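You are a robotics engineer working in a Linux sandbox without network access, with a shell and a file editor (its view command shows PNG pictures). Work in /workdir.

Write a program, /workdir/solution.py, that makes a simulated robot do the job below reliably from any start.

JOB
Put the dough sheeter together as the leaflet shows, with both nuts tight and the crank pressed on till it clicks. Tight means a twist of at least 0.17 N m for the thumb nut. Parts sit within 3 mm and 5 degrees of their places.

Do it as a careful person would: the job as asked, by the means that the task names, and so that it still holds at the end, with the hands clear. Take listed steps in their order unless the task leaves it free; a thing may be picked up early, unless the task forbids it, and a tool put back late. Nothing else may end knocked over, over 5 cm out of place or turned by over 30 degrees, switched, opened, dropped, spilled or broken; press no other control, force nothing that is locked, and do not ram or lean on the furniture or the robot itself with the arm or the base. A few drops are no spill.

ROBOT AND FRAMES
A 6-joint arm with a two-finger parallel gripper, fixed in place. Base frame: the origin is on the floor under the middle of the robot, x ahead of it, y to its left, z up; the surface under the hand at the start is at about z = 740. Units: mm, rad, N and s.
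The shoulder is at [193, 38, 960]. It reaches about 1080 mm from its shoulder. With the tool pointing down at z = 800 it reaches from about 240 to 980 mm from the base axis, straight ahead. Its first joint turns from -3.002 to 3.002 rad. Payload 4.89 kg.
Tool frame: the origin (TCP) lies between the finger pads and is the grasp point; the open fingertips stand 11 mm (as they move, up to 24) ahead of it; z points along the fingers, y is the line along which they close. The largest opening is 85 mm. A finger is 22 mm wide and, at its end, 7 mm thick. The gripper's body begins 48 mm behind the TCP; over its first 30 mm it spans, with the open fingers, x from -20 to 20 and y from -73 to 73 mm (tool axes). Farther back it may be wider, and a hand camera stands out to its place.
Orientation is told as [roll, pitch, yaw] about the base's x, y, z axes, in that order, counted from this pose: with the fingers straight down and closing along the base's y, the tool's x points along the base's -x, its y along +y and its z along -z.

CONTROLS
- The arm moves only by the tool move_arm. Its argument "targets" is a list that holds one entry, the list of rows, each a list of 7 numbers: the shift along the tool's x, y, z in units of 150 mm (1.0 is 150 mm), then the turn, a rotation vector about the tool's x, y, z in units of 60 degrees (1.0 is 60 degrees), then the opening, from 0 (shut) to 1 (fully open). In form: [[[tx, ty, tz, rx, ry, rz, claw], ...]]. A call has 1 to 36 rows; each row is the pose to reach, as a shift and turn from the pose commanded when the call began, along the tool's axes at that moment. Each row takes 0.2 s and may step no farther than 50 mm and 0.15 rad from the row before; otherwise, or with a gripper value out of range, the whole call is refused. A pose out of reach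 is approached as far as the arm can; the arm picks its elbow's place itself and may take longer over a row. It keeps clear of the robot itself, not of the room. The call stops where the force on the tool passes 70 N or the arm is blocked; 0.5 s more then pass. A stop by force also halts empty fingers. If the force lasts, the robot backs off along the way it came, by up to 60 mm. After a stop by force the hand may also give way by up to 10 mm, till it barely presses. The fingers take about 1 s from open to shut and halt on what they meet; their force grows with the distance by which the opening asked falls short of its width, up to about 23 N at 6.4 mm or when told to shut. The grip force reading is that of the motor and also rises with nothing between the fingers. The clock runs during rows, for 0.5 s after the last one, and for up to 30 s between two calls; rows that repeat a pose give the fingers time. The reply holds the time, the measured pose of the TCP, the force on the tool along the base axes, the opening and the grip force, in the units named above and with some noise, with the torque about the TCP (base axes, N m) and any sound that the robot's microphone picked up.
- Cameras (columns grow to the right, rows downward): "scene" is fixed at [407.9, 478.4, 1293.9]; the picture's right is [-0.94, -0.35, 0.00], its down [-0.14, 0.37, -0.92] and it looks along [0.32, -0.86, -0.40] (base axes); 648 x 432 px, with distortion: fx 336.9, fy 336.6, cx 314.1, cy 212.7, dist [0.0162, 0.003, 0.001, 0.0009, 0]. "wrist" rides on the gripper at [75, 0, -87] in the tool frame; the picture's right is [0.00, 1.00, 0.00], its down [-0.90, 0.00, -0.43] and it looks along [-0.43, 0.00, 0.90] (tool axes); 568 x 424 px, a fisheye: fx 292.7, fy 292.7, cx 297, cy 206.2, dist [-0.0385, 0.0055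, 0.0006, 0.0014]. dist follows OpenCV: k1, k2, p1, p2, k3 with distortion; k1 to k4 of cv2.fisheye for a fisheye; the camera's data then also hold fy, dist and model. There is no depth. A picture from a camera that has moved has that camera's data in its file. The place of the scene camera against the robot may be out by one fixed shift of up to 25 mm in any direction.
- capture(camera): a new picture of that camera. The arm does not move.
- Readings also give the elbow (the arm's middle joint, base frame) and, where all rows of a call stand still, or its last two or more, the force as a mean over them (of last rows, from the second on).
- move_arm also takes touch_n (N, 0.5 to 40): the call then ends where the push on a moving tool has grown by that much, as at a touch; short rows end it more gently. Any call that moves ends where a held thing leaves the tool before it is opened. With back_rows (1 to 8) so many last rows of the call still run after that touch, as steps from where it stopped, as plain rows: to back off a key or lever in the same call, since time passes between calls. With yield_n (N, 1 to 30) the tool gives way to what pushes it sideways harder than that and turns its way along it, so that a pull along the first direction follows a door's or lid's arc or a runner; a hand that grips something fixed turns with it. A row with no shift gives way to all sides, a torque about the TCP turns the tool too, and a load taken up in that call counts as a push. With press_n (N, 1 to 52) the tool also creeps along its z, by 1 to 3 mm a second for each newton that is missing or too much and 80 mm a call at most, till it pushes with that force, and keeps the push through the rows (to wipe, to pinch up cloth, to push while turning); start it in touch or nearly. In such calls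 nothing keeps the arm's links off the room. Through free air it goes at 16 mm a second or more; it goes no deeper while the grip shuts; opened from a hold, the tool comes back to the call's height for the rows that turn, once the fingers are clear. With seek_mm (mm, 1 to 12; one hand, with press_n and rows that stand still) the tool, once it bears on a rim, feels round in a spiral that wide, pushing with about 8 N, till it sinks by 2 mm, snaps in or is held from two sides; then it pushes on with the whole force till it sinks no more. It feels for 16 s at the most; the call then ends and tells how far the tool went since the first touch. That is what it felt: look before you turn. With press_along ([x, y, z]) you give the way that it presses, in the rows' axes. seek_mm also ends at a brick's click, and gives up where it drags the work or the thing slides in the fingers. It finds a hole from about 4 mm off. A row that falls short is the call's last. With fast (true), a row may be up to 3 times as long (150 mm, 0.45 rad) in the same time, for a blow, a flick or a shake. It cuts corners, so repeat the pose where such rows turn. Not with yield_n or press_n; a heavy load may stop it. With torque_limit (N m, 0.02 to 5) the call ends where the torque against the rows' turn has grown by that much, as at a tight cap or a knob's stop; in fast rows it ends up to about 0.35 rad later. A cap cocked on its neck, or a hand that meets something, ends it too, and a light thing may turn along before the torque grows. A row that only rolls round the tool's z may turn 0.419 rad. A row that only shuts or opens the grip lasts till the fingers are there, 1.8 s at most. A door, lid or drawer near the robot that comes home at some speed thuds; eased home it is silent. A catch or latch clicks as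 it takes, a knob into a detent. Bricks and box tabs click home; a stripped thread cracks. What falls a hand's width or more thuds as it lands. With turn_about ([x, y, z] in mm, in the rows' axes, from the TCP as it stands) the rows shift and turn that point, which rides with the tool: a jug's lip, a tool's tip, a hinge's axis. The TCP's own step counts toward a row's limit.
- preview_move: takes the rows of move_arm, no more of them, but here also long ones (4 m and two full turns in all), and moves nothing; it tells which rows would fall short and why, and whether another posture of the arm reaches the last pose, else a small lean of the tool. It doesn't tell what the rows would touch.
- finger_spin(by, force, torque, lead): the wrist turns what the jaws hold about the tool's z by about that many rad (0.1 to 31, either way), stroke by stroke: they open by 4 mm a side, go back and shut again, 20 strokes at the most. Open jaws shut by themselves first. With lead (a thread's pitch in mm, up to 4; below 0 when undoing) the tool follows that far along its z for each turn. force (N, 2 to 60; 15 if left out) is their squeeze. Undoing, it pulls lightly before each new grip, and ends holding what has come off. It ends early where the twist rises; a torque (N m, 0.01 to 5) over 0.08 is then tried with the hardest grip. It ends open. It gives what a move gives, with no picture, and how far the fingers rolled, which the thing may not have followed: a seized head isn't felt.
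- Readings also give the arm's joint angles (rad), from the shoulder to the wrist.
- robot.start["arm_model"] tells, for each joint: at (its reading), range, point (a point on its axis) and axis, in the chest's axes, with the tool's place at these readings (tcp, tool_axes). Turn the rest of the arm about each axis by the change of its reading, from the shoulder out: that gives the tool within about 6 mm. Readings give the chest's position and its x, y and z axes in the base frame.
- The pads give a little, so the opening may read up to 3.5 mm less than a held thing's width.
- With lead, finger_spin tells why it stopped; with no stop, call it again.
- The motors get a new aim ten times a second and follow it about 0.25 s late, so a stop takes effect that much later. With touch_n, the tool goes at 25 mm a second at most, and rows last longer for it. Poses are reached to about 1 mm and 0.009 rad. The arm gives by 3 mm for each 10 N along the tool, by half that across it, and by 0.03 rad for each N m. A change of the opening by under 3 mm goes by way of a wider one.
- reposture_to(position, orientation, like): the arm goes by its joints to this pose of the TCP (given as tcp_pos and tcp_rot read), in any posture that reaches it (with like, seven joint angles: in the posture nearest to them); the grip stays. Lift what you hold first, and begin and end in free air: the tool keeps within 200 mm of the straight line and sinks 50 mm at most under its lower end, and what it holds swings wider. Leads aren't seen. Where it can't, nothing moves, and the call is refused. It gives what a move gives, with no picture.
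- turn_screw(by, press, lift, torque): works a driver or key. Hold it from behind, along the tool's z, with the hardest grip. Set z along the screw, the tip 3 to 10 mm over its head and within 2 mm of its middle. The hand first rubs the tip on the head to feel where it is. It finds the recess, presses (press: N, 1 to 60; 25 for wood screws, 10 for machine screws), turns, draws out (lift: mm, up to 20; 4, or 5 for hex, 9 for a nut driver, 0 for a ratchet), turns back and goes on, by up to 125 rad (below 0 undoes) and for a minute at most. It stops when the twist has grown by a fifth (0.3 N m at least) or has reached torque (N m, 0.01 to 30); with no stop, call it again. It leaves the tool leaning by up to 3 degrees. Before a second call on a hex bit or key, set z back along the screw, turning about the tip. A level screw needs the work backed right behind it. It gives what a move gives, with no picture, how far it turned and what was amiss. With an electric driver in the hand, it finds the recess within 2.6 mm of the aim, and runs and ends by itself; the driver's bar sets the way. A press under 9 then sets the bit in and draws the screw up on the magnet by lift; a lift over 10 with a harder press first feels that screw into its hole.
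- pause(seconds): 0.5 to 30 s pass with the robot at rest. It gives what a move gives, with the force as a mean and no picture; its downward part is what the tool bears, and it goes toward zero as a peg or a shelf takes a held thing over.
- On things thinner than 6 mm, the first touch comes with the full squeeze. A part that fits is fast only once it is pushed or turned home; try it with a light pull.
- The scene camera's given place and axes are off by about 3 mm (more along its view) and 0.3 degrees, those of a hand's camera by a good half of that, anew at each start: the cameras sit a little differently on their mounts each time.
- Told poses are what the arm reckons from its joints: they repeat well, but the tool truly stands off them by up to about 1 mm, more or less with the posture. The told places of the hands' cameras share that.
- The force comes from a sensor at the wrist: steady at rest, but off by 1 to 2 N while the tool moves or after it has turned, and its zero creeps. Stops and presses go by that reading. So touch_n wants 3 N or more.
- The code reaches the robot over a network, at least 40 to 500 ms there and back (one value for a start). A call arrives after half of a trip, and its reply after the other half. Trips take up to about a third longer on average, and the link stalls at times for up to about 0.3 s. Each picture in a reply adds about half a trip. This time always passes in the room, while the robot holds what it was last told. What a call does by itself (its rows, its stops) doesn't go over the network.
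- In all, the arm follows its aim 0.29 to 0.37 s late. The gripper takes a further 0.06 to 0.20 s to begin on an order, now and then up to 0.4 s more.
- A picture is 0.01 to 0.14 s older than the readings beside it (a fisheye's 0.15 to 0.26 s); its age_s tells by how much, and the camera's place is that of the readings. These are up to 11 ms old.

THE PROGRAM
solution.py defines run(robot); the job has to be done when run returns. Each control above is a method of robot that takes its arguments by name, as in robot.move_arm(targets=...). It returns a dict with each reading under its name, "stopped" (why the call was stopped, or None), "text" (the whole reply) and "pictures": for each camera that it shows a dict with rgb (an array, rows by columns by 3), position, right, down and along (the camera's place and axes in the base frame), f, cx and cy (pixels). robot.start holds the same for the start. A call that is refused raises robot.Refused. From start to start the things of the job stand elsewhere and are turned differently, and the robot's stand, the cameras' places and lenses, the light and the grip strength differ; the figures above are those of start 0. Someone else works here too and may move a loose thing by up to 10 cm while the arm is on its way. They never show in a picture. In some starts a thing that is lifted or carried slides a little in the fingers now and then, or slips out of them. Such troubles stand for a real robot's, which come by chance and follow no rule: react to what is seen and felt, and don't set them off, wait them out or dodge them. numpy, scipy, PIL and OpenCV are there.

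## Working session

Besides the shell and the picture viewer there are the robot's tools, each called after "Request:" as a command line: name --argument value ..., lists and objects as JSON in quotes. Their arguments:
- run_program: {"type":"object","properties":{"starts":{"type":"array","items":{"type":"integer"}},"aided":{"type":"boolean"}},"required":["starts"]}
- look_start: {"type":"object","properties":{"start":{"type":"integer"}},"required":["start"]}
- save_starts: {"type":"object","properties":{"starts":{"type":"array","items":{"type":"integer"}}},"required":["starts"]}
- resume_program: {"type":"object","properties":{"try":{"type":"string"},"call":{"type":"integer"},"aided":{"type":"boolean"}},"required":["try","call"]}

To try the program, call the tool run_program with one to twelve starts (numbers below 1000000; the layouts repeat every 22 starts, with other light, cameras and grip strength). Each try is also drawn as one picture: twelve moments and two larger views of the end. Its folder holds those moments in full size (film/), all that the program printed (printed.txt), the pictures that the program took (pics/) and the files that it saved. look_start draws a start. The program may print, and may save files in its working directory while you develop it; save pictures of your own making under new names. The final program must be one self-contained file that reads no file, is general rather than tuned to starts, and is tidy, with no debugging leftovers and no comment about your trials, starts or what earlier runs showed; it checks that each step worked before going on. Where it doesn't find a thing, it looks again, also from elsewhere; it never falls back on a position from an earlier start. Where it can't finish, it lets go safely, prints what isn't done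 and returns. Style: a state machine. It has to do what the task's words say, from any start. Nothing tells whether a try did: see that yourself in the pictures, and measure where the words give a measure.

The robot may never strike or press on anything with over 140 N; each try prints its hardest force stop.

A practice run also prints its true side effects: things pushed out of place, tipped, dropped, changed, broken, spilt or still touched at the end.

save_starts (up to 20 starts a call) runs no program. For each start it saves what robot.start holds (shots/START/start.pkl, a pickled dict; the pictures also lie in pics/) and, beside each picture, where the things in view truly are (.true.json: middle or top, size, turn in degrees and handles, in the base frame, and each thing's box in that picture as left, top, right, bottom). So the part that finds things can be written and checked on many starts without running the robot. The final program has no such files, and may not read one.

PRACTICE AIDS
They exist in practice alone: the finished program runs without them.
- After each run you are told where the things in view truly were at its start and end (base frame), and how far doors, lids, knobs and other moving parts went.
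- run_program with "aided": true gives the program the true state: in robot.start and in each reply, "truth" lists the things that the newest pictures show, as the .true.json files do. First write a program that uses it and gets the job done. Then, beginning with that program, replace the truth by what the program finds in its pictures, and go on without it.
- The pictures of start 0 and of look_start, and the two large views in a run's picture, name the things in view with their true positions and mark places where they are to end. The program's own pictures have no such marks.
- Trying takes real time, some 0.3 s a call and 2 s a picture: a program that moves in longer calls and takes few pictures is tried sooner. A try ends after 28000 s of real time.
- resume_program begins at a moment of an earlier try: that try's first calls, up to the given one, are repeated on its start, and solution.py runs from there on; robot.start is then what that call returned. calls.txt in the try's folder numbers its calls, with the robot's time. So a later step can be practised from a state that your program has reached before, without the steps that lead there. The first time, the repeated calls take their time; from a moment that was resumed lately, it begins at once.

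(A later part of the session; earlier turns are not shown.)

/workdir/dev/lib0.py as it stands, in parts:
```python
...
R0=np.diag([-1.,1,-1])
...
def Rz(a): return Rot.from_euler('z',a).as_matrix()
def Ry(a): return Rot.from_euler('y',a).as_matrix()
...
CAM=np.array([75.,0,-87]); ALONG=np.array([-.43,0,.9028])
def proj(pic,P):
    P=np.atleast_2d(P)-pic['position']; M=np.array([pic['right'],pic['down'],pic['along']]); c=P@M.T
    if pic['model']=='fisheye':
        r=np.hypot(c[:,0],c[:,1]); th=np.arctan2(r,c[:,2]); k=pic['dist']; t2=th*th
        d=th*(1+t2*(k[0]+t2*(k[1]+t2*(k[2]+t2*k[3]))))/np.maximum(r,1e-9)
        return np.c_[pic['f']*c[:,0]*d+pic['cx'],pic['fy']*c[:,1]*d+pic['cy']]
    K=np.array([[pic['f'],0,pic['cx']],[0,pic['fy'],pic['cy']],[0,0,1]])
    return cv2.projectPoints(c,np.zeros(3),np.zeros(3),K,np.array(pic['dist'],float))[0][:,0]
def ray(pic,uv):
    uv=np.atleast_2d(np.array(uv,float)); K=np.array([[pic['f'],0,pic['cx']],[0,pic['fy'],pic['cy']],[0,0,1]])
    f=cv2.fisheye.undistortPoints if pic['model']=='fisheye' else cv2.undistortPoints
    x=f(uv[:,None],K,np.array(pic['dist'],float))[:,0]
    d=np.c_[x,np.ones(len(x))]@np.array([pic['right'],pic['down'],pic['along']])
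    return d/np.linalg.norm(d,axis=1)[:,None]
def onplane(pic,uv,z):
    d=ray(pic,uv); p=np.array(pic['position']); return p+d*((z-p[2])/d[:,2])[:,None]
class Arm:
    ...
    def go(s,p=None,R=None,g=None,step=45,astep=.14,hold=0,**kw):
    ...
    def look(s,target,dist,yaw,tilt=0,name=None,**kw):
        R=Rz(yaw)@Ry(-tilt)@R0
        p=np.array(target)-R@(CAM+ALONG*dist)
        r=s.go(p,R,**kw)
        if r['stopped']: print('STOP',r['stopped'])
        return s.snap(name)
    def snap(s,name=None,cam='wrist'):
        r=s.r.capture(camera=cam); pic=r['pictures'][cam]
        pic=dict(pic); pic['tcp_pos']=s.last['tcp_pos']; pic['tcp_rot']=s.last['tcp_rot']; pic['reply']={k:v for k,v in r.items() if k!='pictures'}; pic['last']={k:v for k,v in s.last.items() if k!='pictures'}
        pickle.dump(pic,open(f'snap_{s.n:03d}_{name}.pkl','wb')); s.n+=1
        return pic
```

View /workdir/runs/004_start0/film.png

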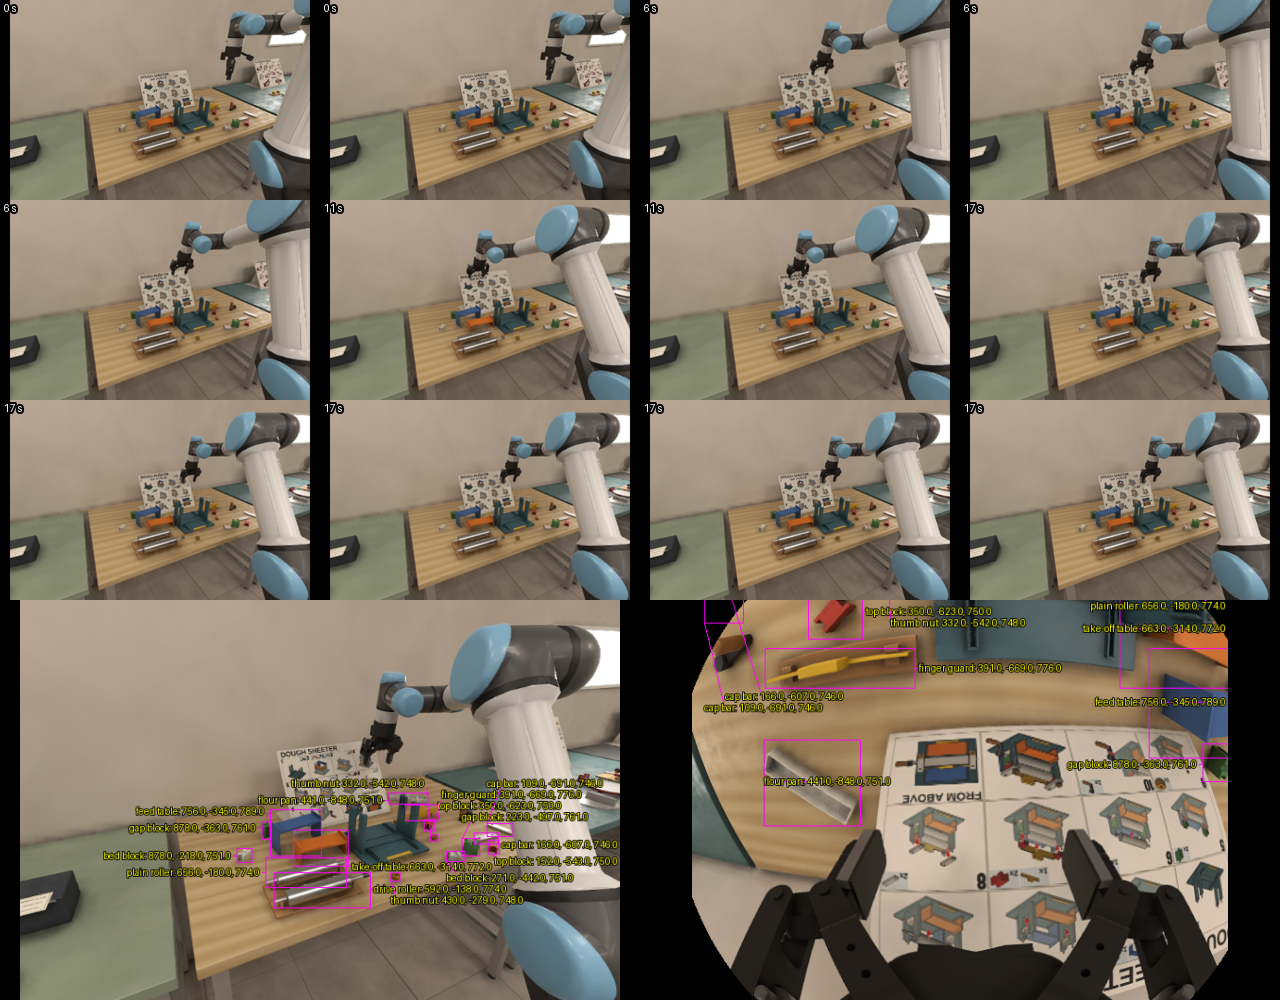

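```bash
cd /workdir; cat > dev/mont.py <<'E'
import sys,pickle,cv2,numpy as np,glob
# mont.py out cols scale files...
out=sys.argv[1]; cols=int(sys.argv[2]); sc=float(sys.argv[3]); ims=[]
rot='rot' in sys.argv
for f in sys.argv[4:]:
    if f=='rot': continue
    im=pickle.load(open(f,'rb'))['rgb'][:,:,::-1].copy() if f.endswith('pkl') else cv2.imread(f)
    if rot: im=im[::-1,::-1].copy()
    im=cv2.resize(im,(int(568*sc),int(424*sc)),interpolation=cv2.INTER_CUBIC if sc>=1 else cv2.INTER_AREA)
    cv2.putText(im,f.split('/')[-1][:-4],(5,18),0,.55,(0,255,255),2)
    ims.append(im)
while len(ims)%cols: ims.append(ims[0]*0)
cv2.imwrite(out,np.vstack([np.hstack(ims[i:i+cols]) for i in range(0,len(ims),cols)]))
E
python3 dev/mont.py v/m.png 3 1 runs/004_start0/snap*.pkl
```

```text
(no output)
```

View /workdir/v/m.png

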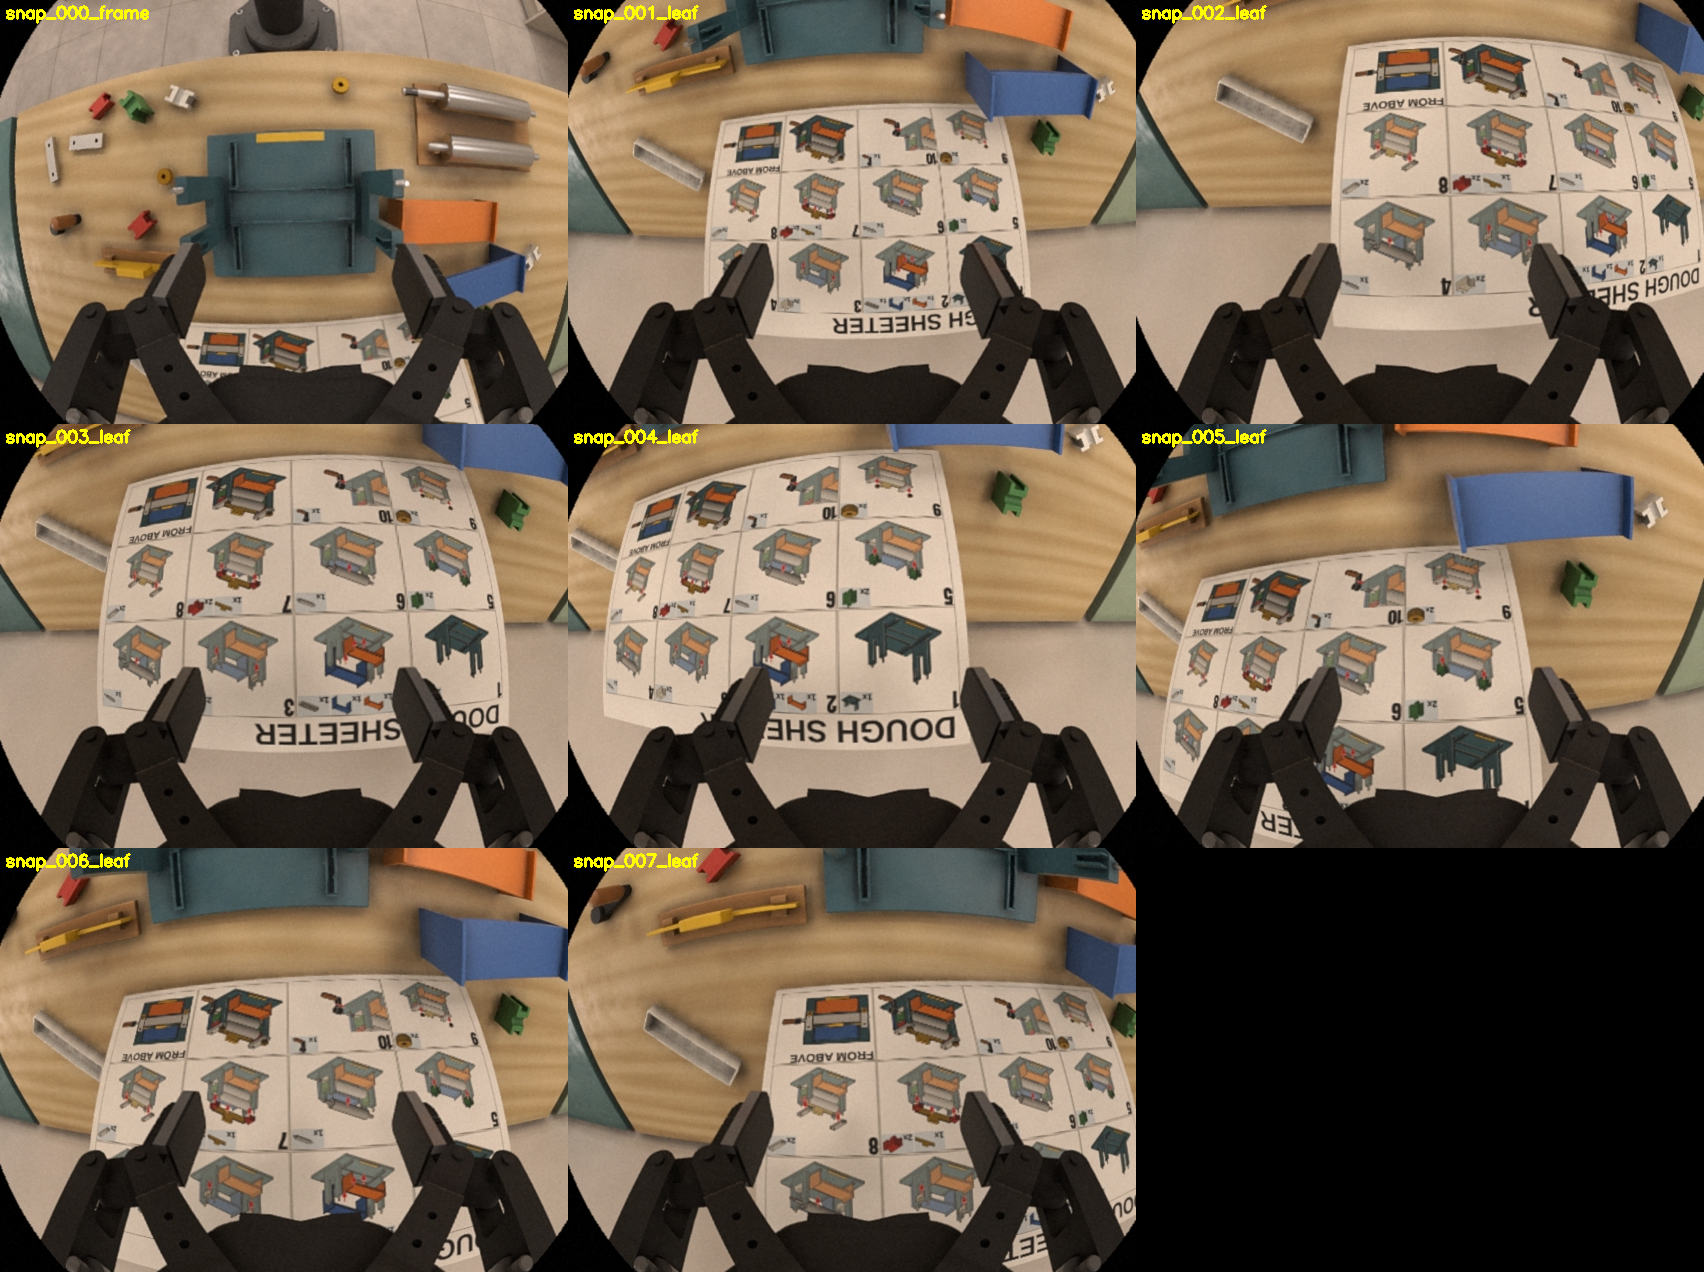

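```bash
cd /workdir; cat >> dev/lib0.py <<'E'
def tri(obs):
    A=np.zeros((3,3)); b=np.zeros(3)
    for pic,uv in obs:
        d=ray(pic,uv)[0]; M=np.eye(3)-np.outer(d,d); A+=M; b+=M@pic['position']
    X=np.linalg.solve(A,b)
    return X
E
python3 - <<'E'
import sys,glob; sys.path.insert(0,'dev')
from lib0 import *
P=[pickle.load(open(f,'rb')) for f in sorted(glob.glob('runs/004_start0/snap*.pkl'))]
a=tri([(P[2],(1347-1136,42)),(P[3],(128,484-424)),(P[6],(125,994-848)),(P[7],(777-568,988-848)),(P[1],(723-568,118))])
b=tri([(P[4],(938-568,451-424)),(P[6],(469,977-848)),(P[5],(1506-1136,544-424))])
c=tri([(P[2],(1334-1136,325)),(P[4],(604-568,717-424))])
print(a,b,c,np.linalg.norm(a-b),np.linalg.norm(a-c))
n=np.cross(b-a,c-a); print(n/np.linalg.norm(n))
print(onplane(P[0],[(208,135),(374,131),(375,273),(213,275)],748))
for i in range(8): print(P[i]['position'],P[i]['age_s'])
E
```

```text
[ 495.72655052 -704.03847034  733.01654342] [ 777.50767477 -395.90127482  770.22378762] [ 607.2966659  -808.03968006 1001.13505839] 419.2058113468603 308.4666600115253
[ 0.67059038 -0.55360799 -0.49378815]
[[ 343.40394819 -452.17190273  748.        ]
 [ 507.35442422 -291.84680228  748.        ]
 [ 648.91989795 -433.77358396  748.        ]
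 [ 480.93089909 -596.11769027  748.        ]]
[ 475.5 -413.1 1138.2] 0.219
[ 529.3 -415.1 1111.6] 0.215
[ 498.  -558.2 1070.3] 0.222
[ 586.9 -476.3 1070.4] 0.22
[ 674.1 -394.3 1070.1] 0.218
[ 667.5 -387.  1047.4] 0.203
[ 581.1 -468.  1047.4] 0.231
[ 492.7 -550.1 1047.1] 0.229
```

```bash
cd /workdir; python3 - <<'E'
import sys,glob; sys.path.insert(0,'dev')
from lib0 import *
P=[pickle.load(open(f,'rb')) for f in sorted(glob.glob('runs/004_start0/snap*.pkl'))]
s=cv2.SIFT_create(); K=[s.detectAndCompute(cv2.cvtColor(p['rgb'],cv2.COLOR_RGB2GRAY),None) for p in P]
X=[]
for i,j in[(2,3),(3,4),(5,6),(6,7)]:
    for m,n in cv2.BFMatcher().knnMatch(K[i][1],K[j][1],k=2):
        if m.distance<.7*n.distance:
            a,b=K[i][0][m.queryIdx].pt,K[j][0][m.trainIdx].pt
            if np.hypot(a[0]-b[0],a[1]-b[1])<5: continue
            x=tri([(P[i],a),(P[j],b)])
            if np.linalg.norm(proj(P[i],x)[0]-a)<1: X.append(x)
X=np.array(X);print(len(X))
for t in(50,20,8,4,3):
    c=X.mean(0); n=np.linalg.svd(X-c)[2][2]; X=X[abs((X-c)@n)<t]
print(len(X),c,n)
n*=np.sign(n[2]); ex=np.cross([0,0,1],n); ex/=np.linalg.norm(ex); ey=np.cross(ex,n)
print(ex,ey)
g=np.mgrid[-200:200:.4,-260:260:.4]
W=c+g[1].reshape(-1,1)*ex+g[0].reshape(-1,1)*ey
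uv=proj(P[3],W).reshape(g.shape[1],g.shape[2],2).astype(np.float32)
cv2.imwrite('v/m.png',cv2.remap(P[3]['rgb'][:,:,::-1],uv[...,0],uv[...,1],cv2.INTER_CUBIC))
E
```

```text
702
151 [ 696.29497124 -600.91703398  866.37648602] [-0.64058908  0.59780893  0.48194409]
[-0.68227298 -0.73109751  0.        ] [-0.35234812  0.32881743 -0.87620197]
```

View /workdir/v/m.png

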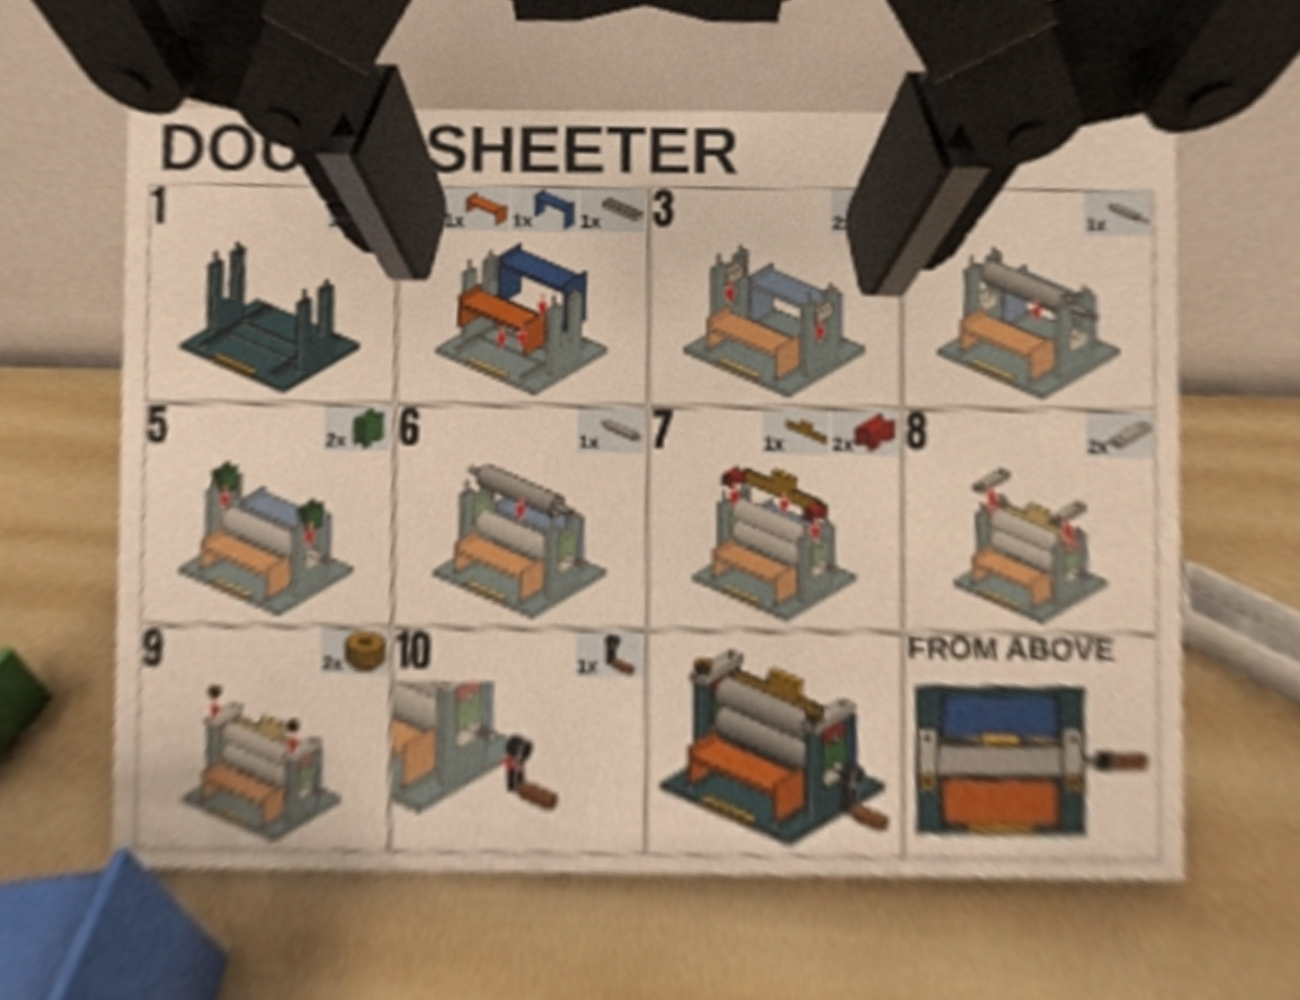

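```bash
cd /workdir; cat dev/lib0.py > solution.py; cat >> solution.py <<'E'
def run(robot):
    a=Arm(robot); D=np.radians
    yaw=D(-43); z=np.array([0,0,1.])
    c=np.array([696.29,-600.92,866.38]); ex=np.array([-0.68227298,-0.73109751,0.]); ey=np.array([-0.35234812,0.32881743,-0.87620197])
    a.go([500,-440,1100],Rz(yaw)@R0)
    a.look(c-82*ey,260,yaw,D(35),'leaf',hold=1)
    for x in(-152,-51,50,152): a.look(c+x*ex-82*ey,145,yaw,D(35),'leaf',hold=1)
    for x in(152,50,-51,-152): a.look(c+x*ex+8*ey,145,yaw,D(35),'leaf',hold=1)
    for x in(-152,-51,50,152): a.look(c+x*ex+(60 if x<-100 else 85)*ey,155,yaw,D(27),'leaf',hold=1)
    a.go(a.p+z*120-Rz(yaw)[:,0]*20)
    F=np.array([495,-443,740.]); fy=D(-45.7); X=Rz(fy-np.pi/2)[:,0]; Y=Rz(fy)[:,0]
    a.go([495,-443,1050],Rz(fy)@R0)
    for dy in(0,90,-90,-170):
        for t,d in((-25,330),(10,330)):
            a.look(F+z*60,d,fy+D(dy),D(t),'frame',hold=1)
    a.look(F+z*60,330,fy+D(-90),D(30),'frame',hold=1)
    a.look(F+z*60,330,fy+D(-45),D(30),'frame',hold=1)
    a.look(F+z*60,330,fy+D(0),D(30),'frame',hold=1)
    a.look(F+z*60,330,fy+D(45),D(30),'frame',hold=1)
    a.snap('scene','scene')
E
```

```text
(no output)
```

Request:
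run_program --starts '[0]'

```text
start 0: the program ran to its end; ended at 63 s after 54 calls; force stops 0; side effects: none; picture: runs/005_start0/film.png
truly, at the start (base frame, mm): feed table middle [756.0, -345.0, 789.0], turned -127.0 degrees; take-off table middle [663.0, -314.0, 772.0], turned -137.0 degrees; flour pan middle [441.0, -848.0, 751.0], turned -174.0 degrees; bed block middle [878.0, -218.0, 751.0], turned -4.0 degrees; bed block middle [271.0, -442.0, 751.0], turned 109.0 degrees; gap block middle [878.0, -363.0, 761.0], turned 41.0 degrees; gap block middle [223.0, -497.0, 761.0], turned -96.0 degrees; top block middle [350.0, -623.0, 750.0], turned 172.0 degrees; top block middle [152.0, -543.0, 750.0], turned -11.0 degrees; plain roller middle [656.0, -180.0, 774.0], turned -44.0 degrees; drive roller middle [592.0, -138.0, 774.0], turned -34.0 degrees; finger guard middle [391.0, -669.0, 776.0], turned -136.0 degrees; cap bar middle [166.0, -607.0, 746.0], turned 131.0 degrees; cap bar middle [109.0, -691.0, 746.0], turned 59.0 degrees; thumb nut middle [430.0, -279.0, 748.0], turned -2.0 degrees; thumb nut middle [332.0, -542.0, 748.0], turned -139.0 degrees
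truly, at the end (base frame, mm): feed table middle [756.0, -345.0, 789.0], turned -127.0 degrees; take-off table middle [663.0, -314.0, 772.0], turned -137.0 degrees; flour pan middle [441.0, -848.0, 751.0], turned -174.0 degrees; bed block middle [878.0, -218.0, 751.0], turned -4.0 degrees; bed block middle [271.0, -442.0, 751.0], turned 109.0 degrees; gap block middle [878.0, -363.0, 761.0], turned 41.0 degrees; gap block middle [223.0, -497.0, 761.0], turned -96.0 degrees; top block middle [350.0, -623.0, 750.0], turned 172.0 degrees; top block middle [152.0, -543.0, 750.0], turned -11.0 degrees; plain roller middle [656.0, -180.0, 774.0], turned -44.0 degrees; drive roller middle [592.0, -138.0, 774.0], turned -34.0 degrees; finger guard middle [391.0, -669.0, 776.0], turned -136.0 degrees; cap bar middle [166.0, -607.0, 746.0], turned 131.0 degrees; cap bar middle [109.0, -691.0, 746.0], turned 59.0 degrees; thumb nut middle [430.0, -279.0, 748.0], turned -2.0 degrees; thumb nut middle [332.0, -542.0, 748.0], turned -139.0 degrees
```

```bash
cd /workdir; python3 - <<'E'
import sys,glob; sys.path.insert(0,'dev')
from lib0 import *
P=[pickle.load(open(f,'rb')) for f in sorted(glob.glob('runs/005_start0/snap*leaf.pkl'))]
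c=np.array([696.29,-600.92,866.38]); ex=np.array([-0.68227298,-0.73109751,0.]); ey=np.array([-0.35234812,0.32881743,-0.87620197])
idx=[[1,2,3,4],[8,7,6,5],[9,10,11,12]]
rows=[]
for j,y in enumerate((-82,8,97)):
  r=[]
  for i,x in enumerate((-152,-51,50,152)):
    g=np.mgrid[y-48:y+48:.2,x-53:x+53:.2][:,:480,:530]
    W=c+g[1].reshape(-1,1)*ex+g[0].reshape(-1,1)*ey
    p=P[idx[j][i]]
    uv=proj(p,W).reshape(g.shape[1],g.shape[2],2).astype(np.float32)
    r.append(cv2.remap(p['rgb'][:,:,::-1],uv[...,0],uv[...,1],cv2.INTER_CUBIC))
  rows.append(np.hstack(r))
cv2.imwrite('v/leaflet.png',np.vstack(rows))
E
```

```text
(no output)
```

View /workdir/v/leaflet.png

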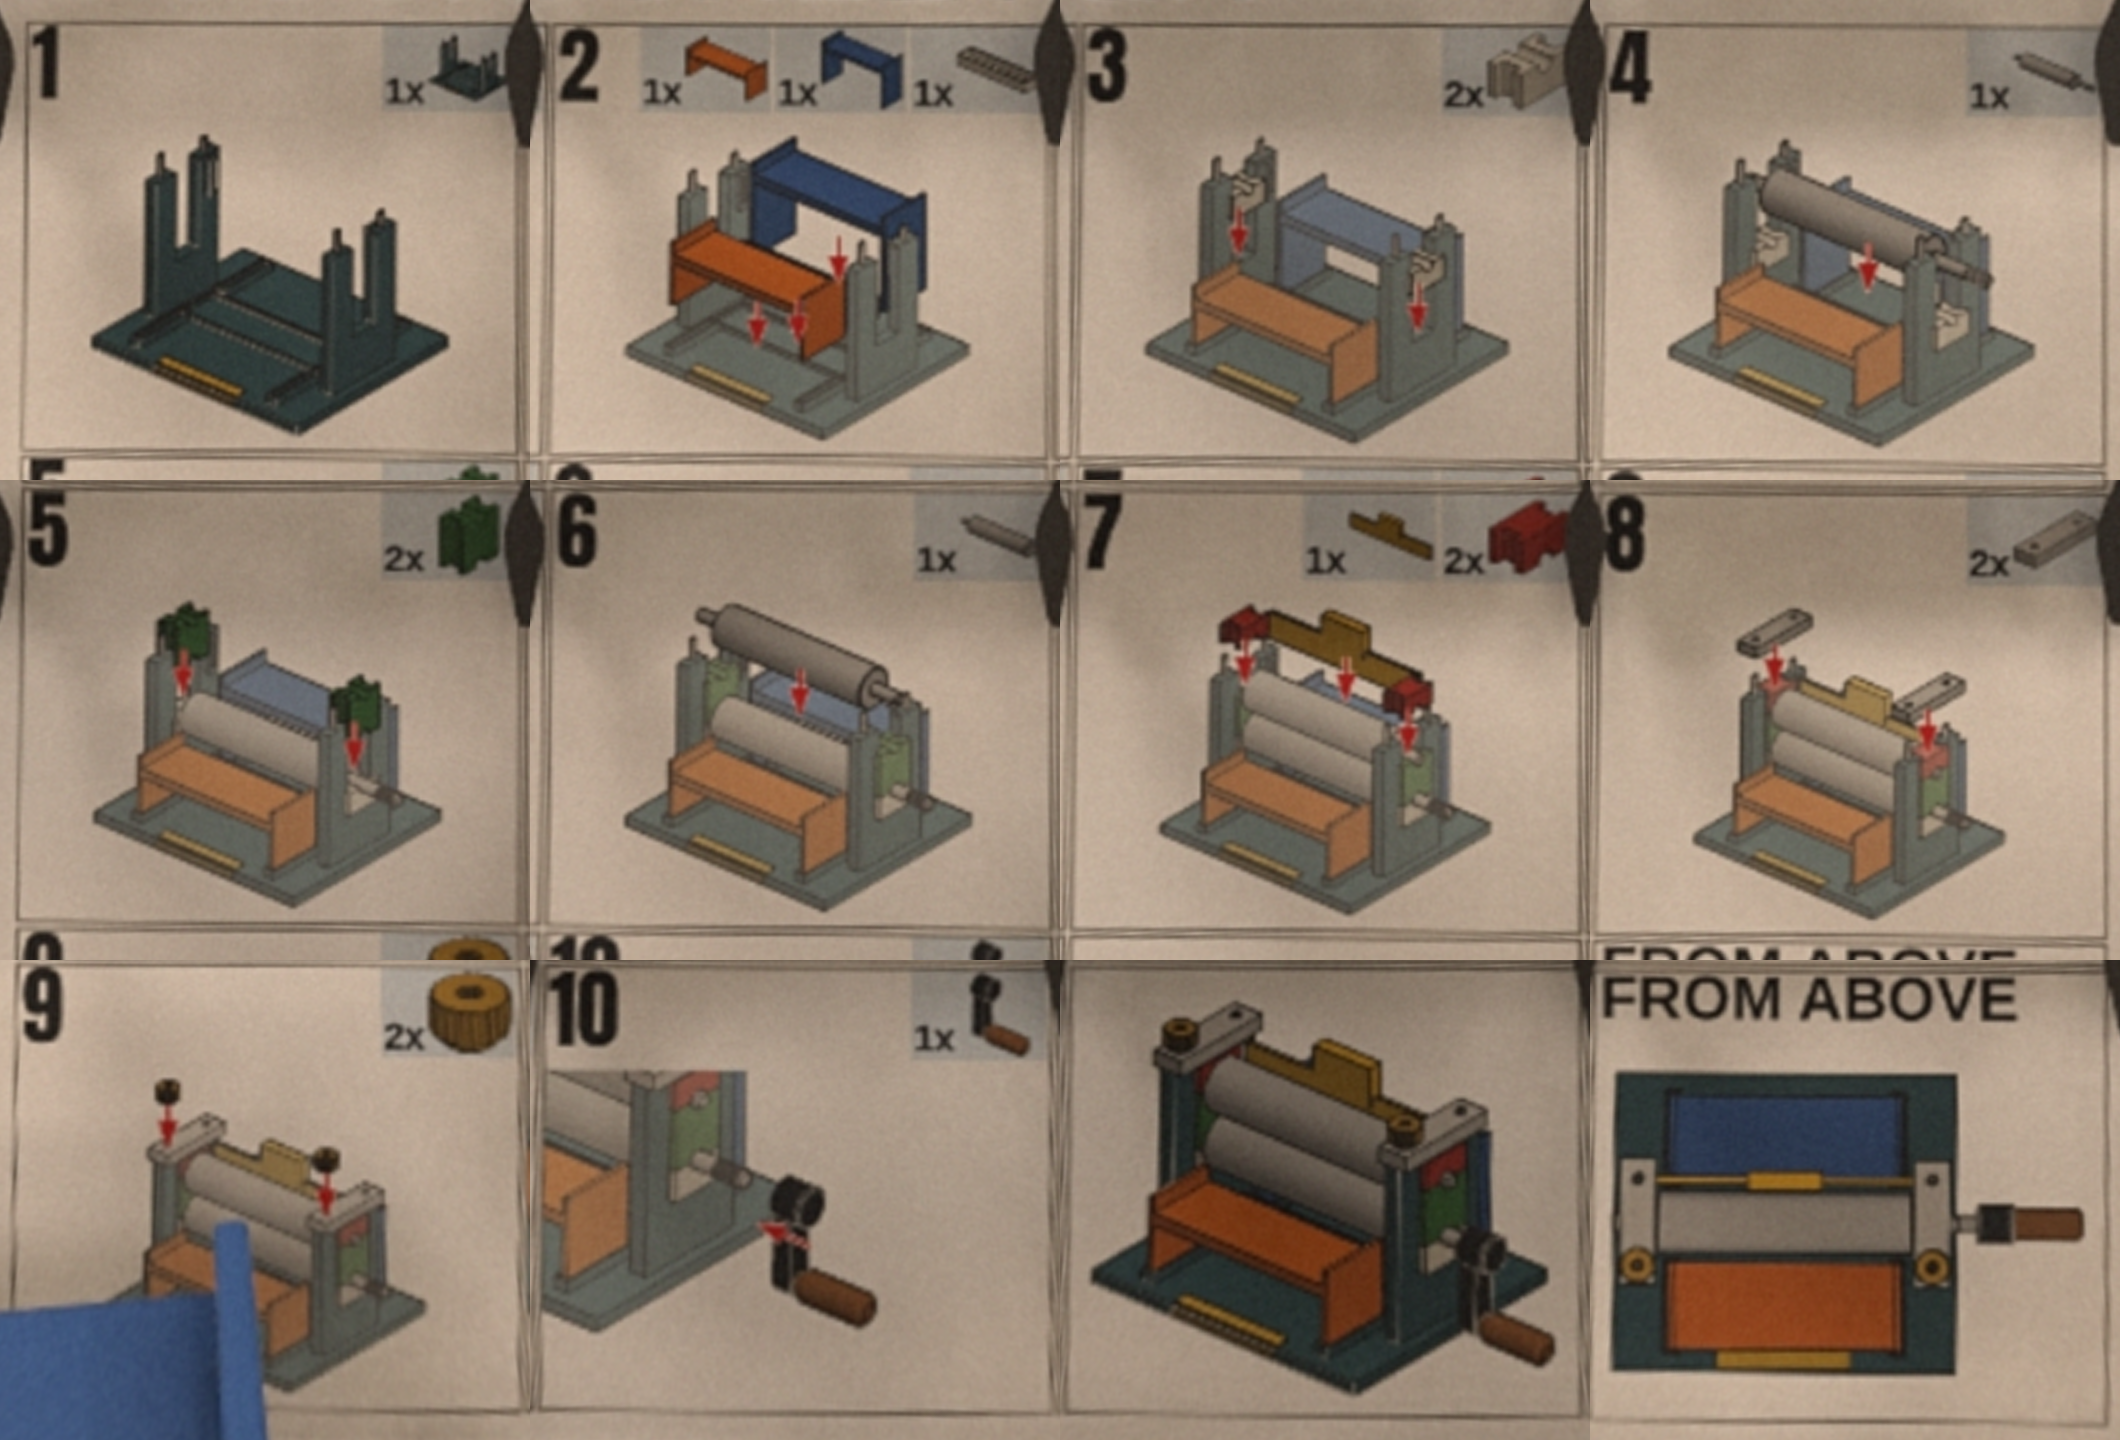

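```bash
cd /workdir; python3 dev/mont.py v/m.png 3 1.15 runs/005_start0/snap*frame.pkl rot
```

```text
(no output)
```

View /workdir/v/m.png

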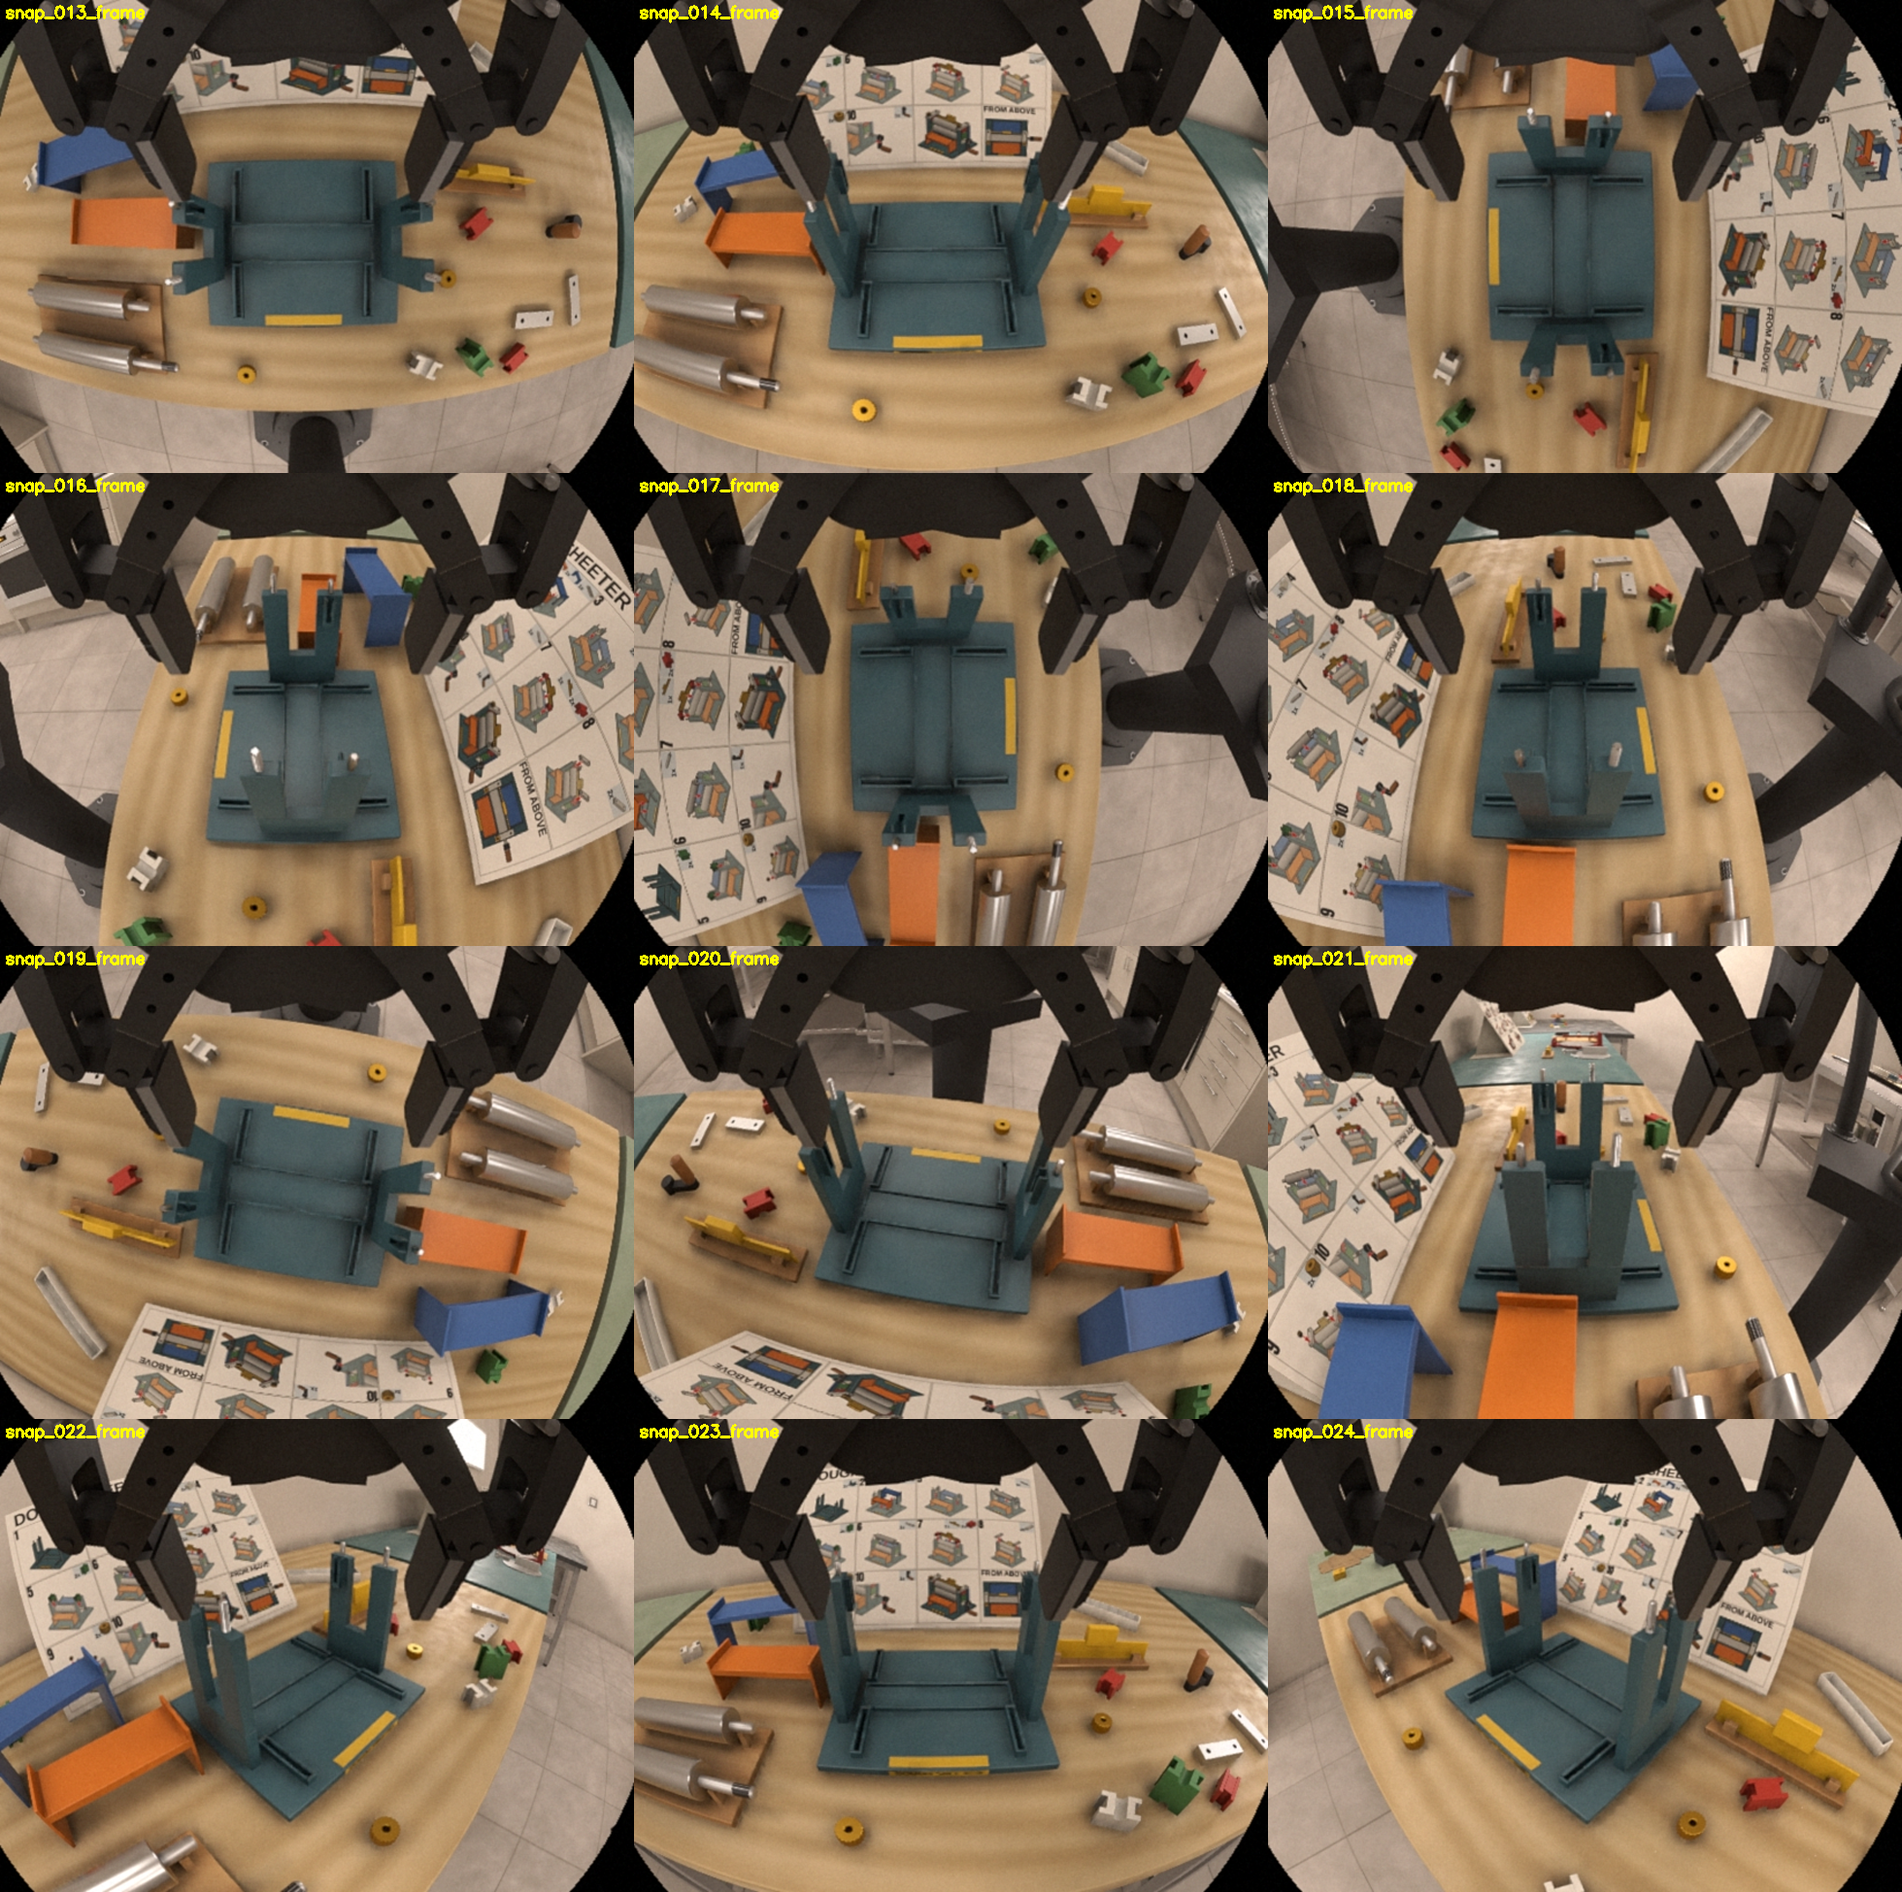

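```bash
cd /workdir; python3 - <<'E'
import sys,glob; sys.path.insert(0,'dev')
from lib0 import *
P={int(f.split('_')[-2]):pickle.load(open(f,'rb')) for f in sorted(glob.glob('runs/005_start0/snap*frame.pkl'))}
def m(x,y):
    x*=1959/1932;y*=1948/1921
    i=13+int(y//487)*3+int(x//653)
    return P[i],(567-(x%653)/1.15,423-(y%487)/1.15)
F=np.array([495,-443,740.]); R=Rz(np.radians(-135.7))
def t(n,*pts):
    o=[m(*p) for p in pts]; x=tri(o); print(n,x.round(1),(R.T@(x-F)).round(1),[np.linalg.norm(proj(p,x)[0]-u).round(1) for p,u in o])
t('studL top',(170,287),(1553,115),(990,862),(1643,756),(1644,1152),(1143,1194))
t('pinL top',(1635,115),(909,860),(1542,762),(1544,1162),(1128,1272))
t('studR top',(445,283),(1558,385),(259,761),(986,590),(1678,1626))
t('pinR top',(359,766),(911,593),(1563,590))
t('crank handle top',(585,235),(28,1174),(690,1178),(1224,234))
t('drive end',(179,373),(790,392),(1075,854),(1753,873),(1780,1339))
E
```

```text
studL top [ 559.6 -350.6  900.6] [-110.8  -21.   160.6] [np.float64(17.3), np.float64(19.5), np.float64(15.6), np.float64(26.3), np.float64(19.6), np.float64(70.8)]
pinL top [ 602.1 -397.8  891.3] [-108.2   42.5  151.3] [np.float64(14.2), np.float64(13.8), np.float64(26.7), np.float64(27.4), np.float64(69.7)]
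studR top [ 404.6 -493.3  907. ] [ 99.8 -27.1 167. ] [np.float64(1.8), np.float64(1.8), np.float64(0.4), np.float64(1.8), np.float64(0.7)]
pinR top [ 445.5 -533.5  897.1] [ 98.6  30.2 157.1] [np.float64(1.7), np.float64(2.0), np.float64(1.0)]
crank handle top [ 234.6 -721.6  801. ] [381.   17.6  61. ] [np.float64(2.0), np.float64(3.5), np.float64(2.7), np.float64(1.0)]
drive end [ 497.7 -228.   774.2] [-152.1 -152.    34.2] [np.float64(1.0), np.float64(0.9), np.float64(0.6), np.float64(0.7), np.float64(1.4)]
```

```bash
cd /workdir; cat dev/lib0.py > solution.py; cat >> solution.py <<'E'
def run(robot):
    a=Arm(robot); D=np.radians; z=np.array([0,0,1.])
    F=np.array([495,-443,740.]); fy=D(-45.7); X=Rz(fy-np.pi/2)[:,0]; Y=Rz(fy)[:,0]
    def up(h=980): a.go([a.p[0],a.p[1],max(h,a.p[2])])
    def look(T,d,yaw,t,name,h=None):
        R=Rz(D(yaw))@Ry(-D(t))@R0; p=np.array(T)-R@(CAM+ALONG*d)
        if h:
            up(h); a.go([p[0],p[1],max(h,p[2])],R)
        a.look(T,d,D(yaw),D(t),name,hold=2)
    f=-45.7
    # posts
    look(F+X*100+z*146,165,f-90,-25,'post',1000)
    look(F+X*100+z*146,165,f-90,0,'post')
    look(F+X*100+z*136,165,f-90,25,'post')
    look(F-X*100+z*146,165,f+90,-25,'post',1000)
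    look(F-X*100+z*146,165,f+90,0,'post')
    look(F-X*100+z*136,165,f+90,25,'post')
    look(F+X*100+z*136,175,f+90,35,'post',1000)
    look(F+X*100+z*146,185,f+20,10,'post',1000)
    look(F+X*100+z*146,185,f-25,25,'post')
    look(F+X*100+z*146,185,f,-25,'post')
    # base slots
    look(F-Y*50+z*10,170,f,-10,'base',1000)
    look(F+Y*50+z*10,170,f,-10,'base')
    look(F+X*50-Y*40+z*10,190,f-80,0,'base',1000)
    look(F-X*50+Y*40+z*10,190,f+80,0,'base',1000)
    # small parts
    T=[271,-442,751]
    look(T,150,109-180,-25,'bed',1000); look(T,150,109-180,35,'bed'); look(T,150,-116,20,'bed',860); look(T,155,-161,10,'bed',860); look(T,155,19,20,'bed',860)
    T=[223,-497,761]
    look(T,160,-96,-25,'gap',880); look(T,155,-96,38,'gap'); look(T,155,-50,20,'gap',860); look(T,160,-6,35,'gap',860)
    T=[152,-543,750]
    look(T,155,-11,-25,'top',880); look(T,150,-11,42,'top'); look(T,155,-56,25,'top',860); look(T,160,-101,35,'top',860)
    T=[109,-691,746]
    look(T,150,-121,-25,'cap',880); look(T,150,-31,25,'cap',860); look(T,150,20,35,'cap',860)
    T=[240,-715,770]
    look(T,170,-45,-25,'crank',900); look(T,175,-45,35,'crank'); look(T,175,-100,30,'crank',900); look(T,175,10,35,'crank',900); look(T,175,55,35,'crank',900)
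    T=[391,-669,776]
    look(T,190,-46,-25,'guard',980); look(np.array(T)+X*60,170,-20,25,'guard',980); look(np.array(T)+X*70,170,44,30,'guard',980)
    T=[441,-848,751]
    look(T,170,-84,-5,'pan',980); look(T,170,-70,25,'pan'); look(T,200,6,25,'pan',900)
    T=[430,-279,748]
    look(T,145,-45,-25,'nut',1000); look(T,145,-45,20,'nut'); look(T,145,-45,45,'nut')
    T=[505,-222,774]
    look(T,150,-45,-25,'drive',880); look(T,150,-45,40,'drive'); look(T,150,10,42,'drive',880); look(T,150,35,48,'drive',880)
    look([620,-160,774],230,-45,-25,'rollers',950); look([620,-160,774],230,-45,20,'rollers')
    look([663,-314,790],200,-45,-25,'table',1000); look([663,-314,790],200,-60,25,'table'); look([720,-260,790],180,-120,30,'table',950)
    look([756,-345,810],200,-37,-10,'feed',1000); look([756,-345,810],210,-45,30,'feed'); look([800,-290,820],180,-110,25,'feed',950)
    up()
E
```

```text
(no output)
```

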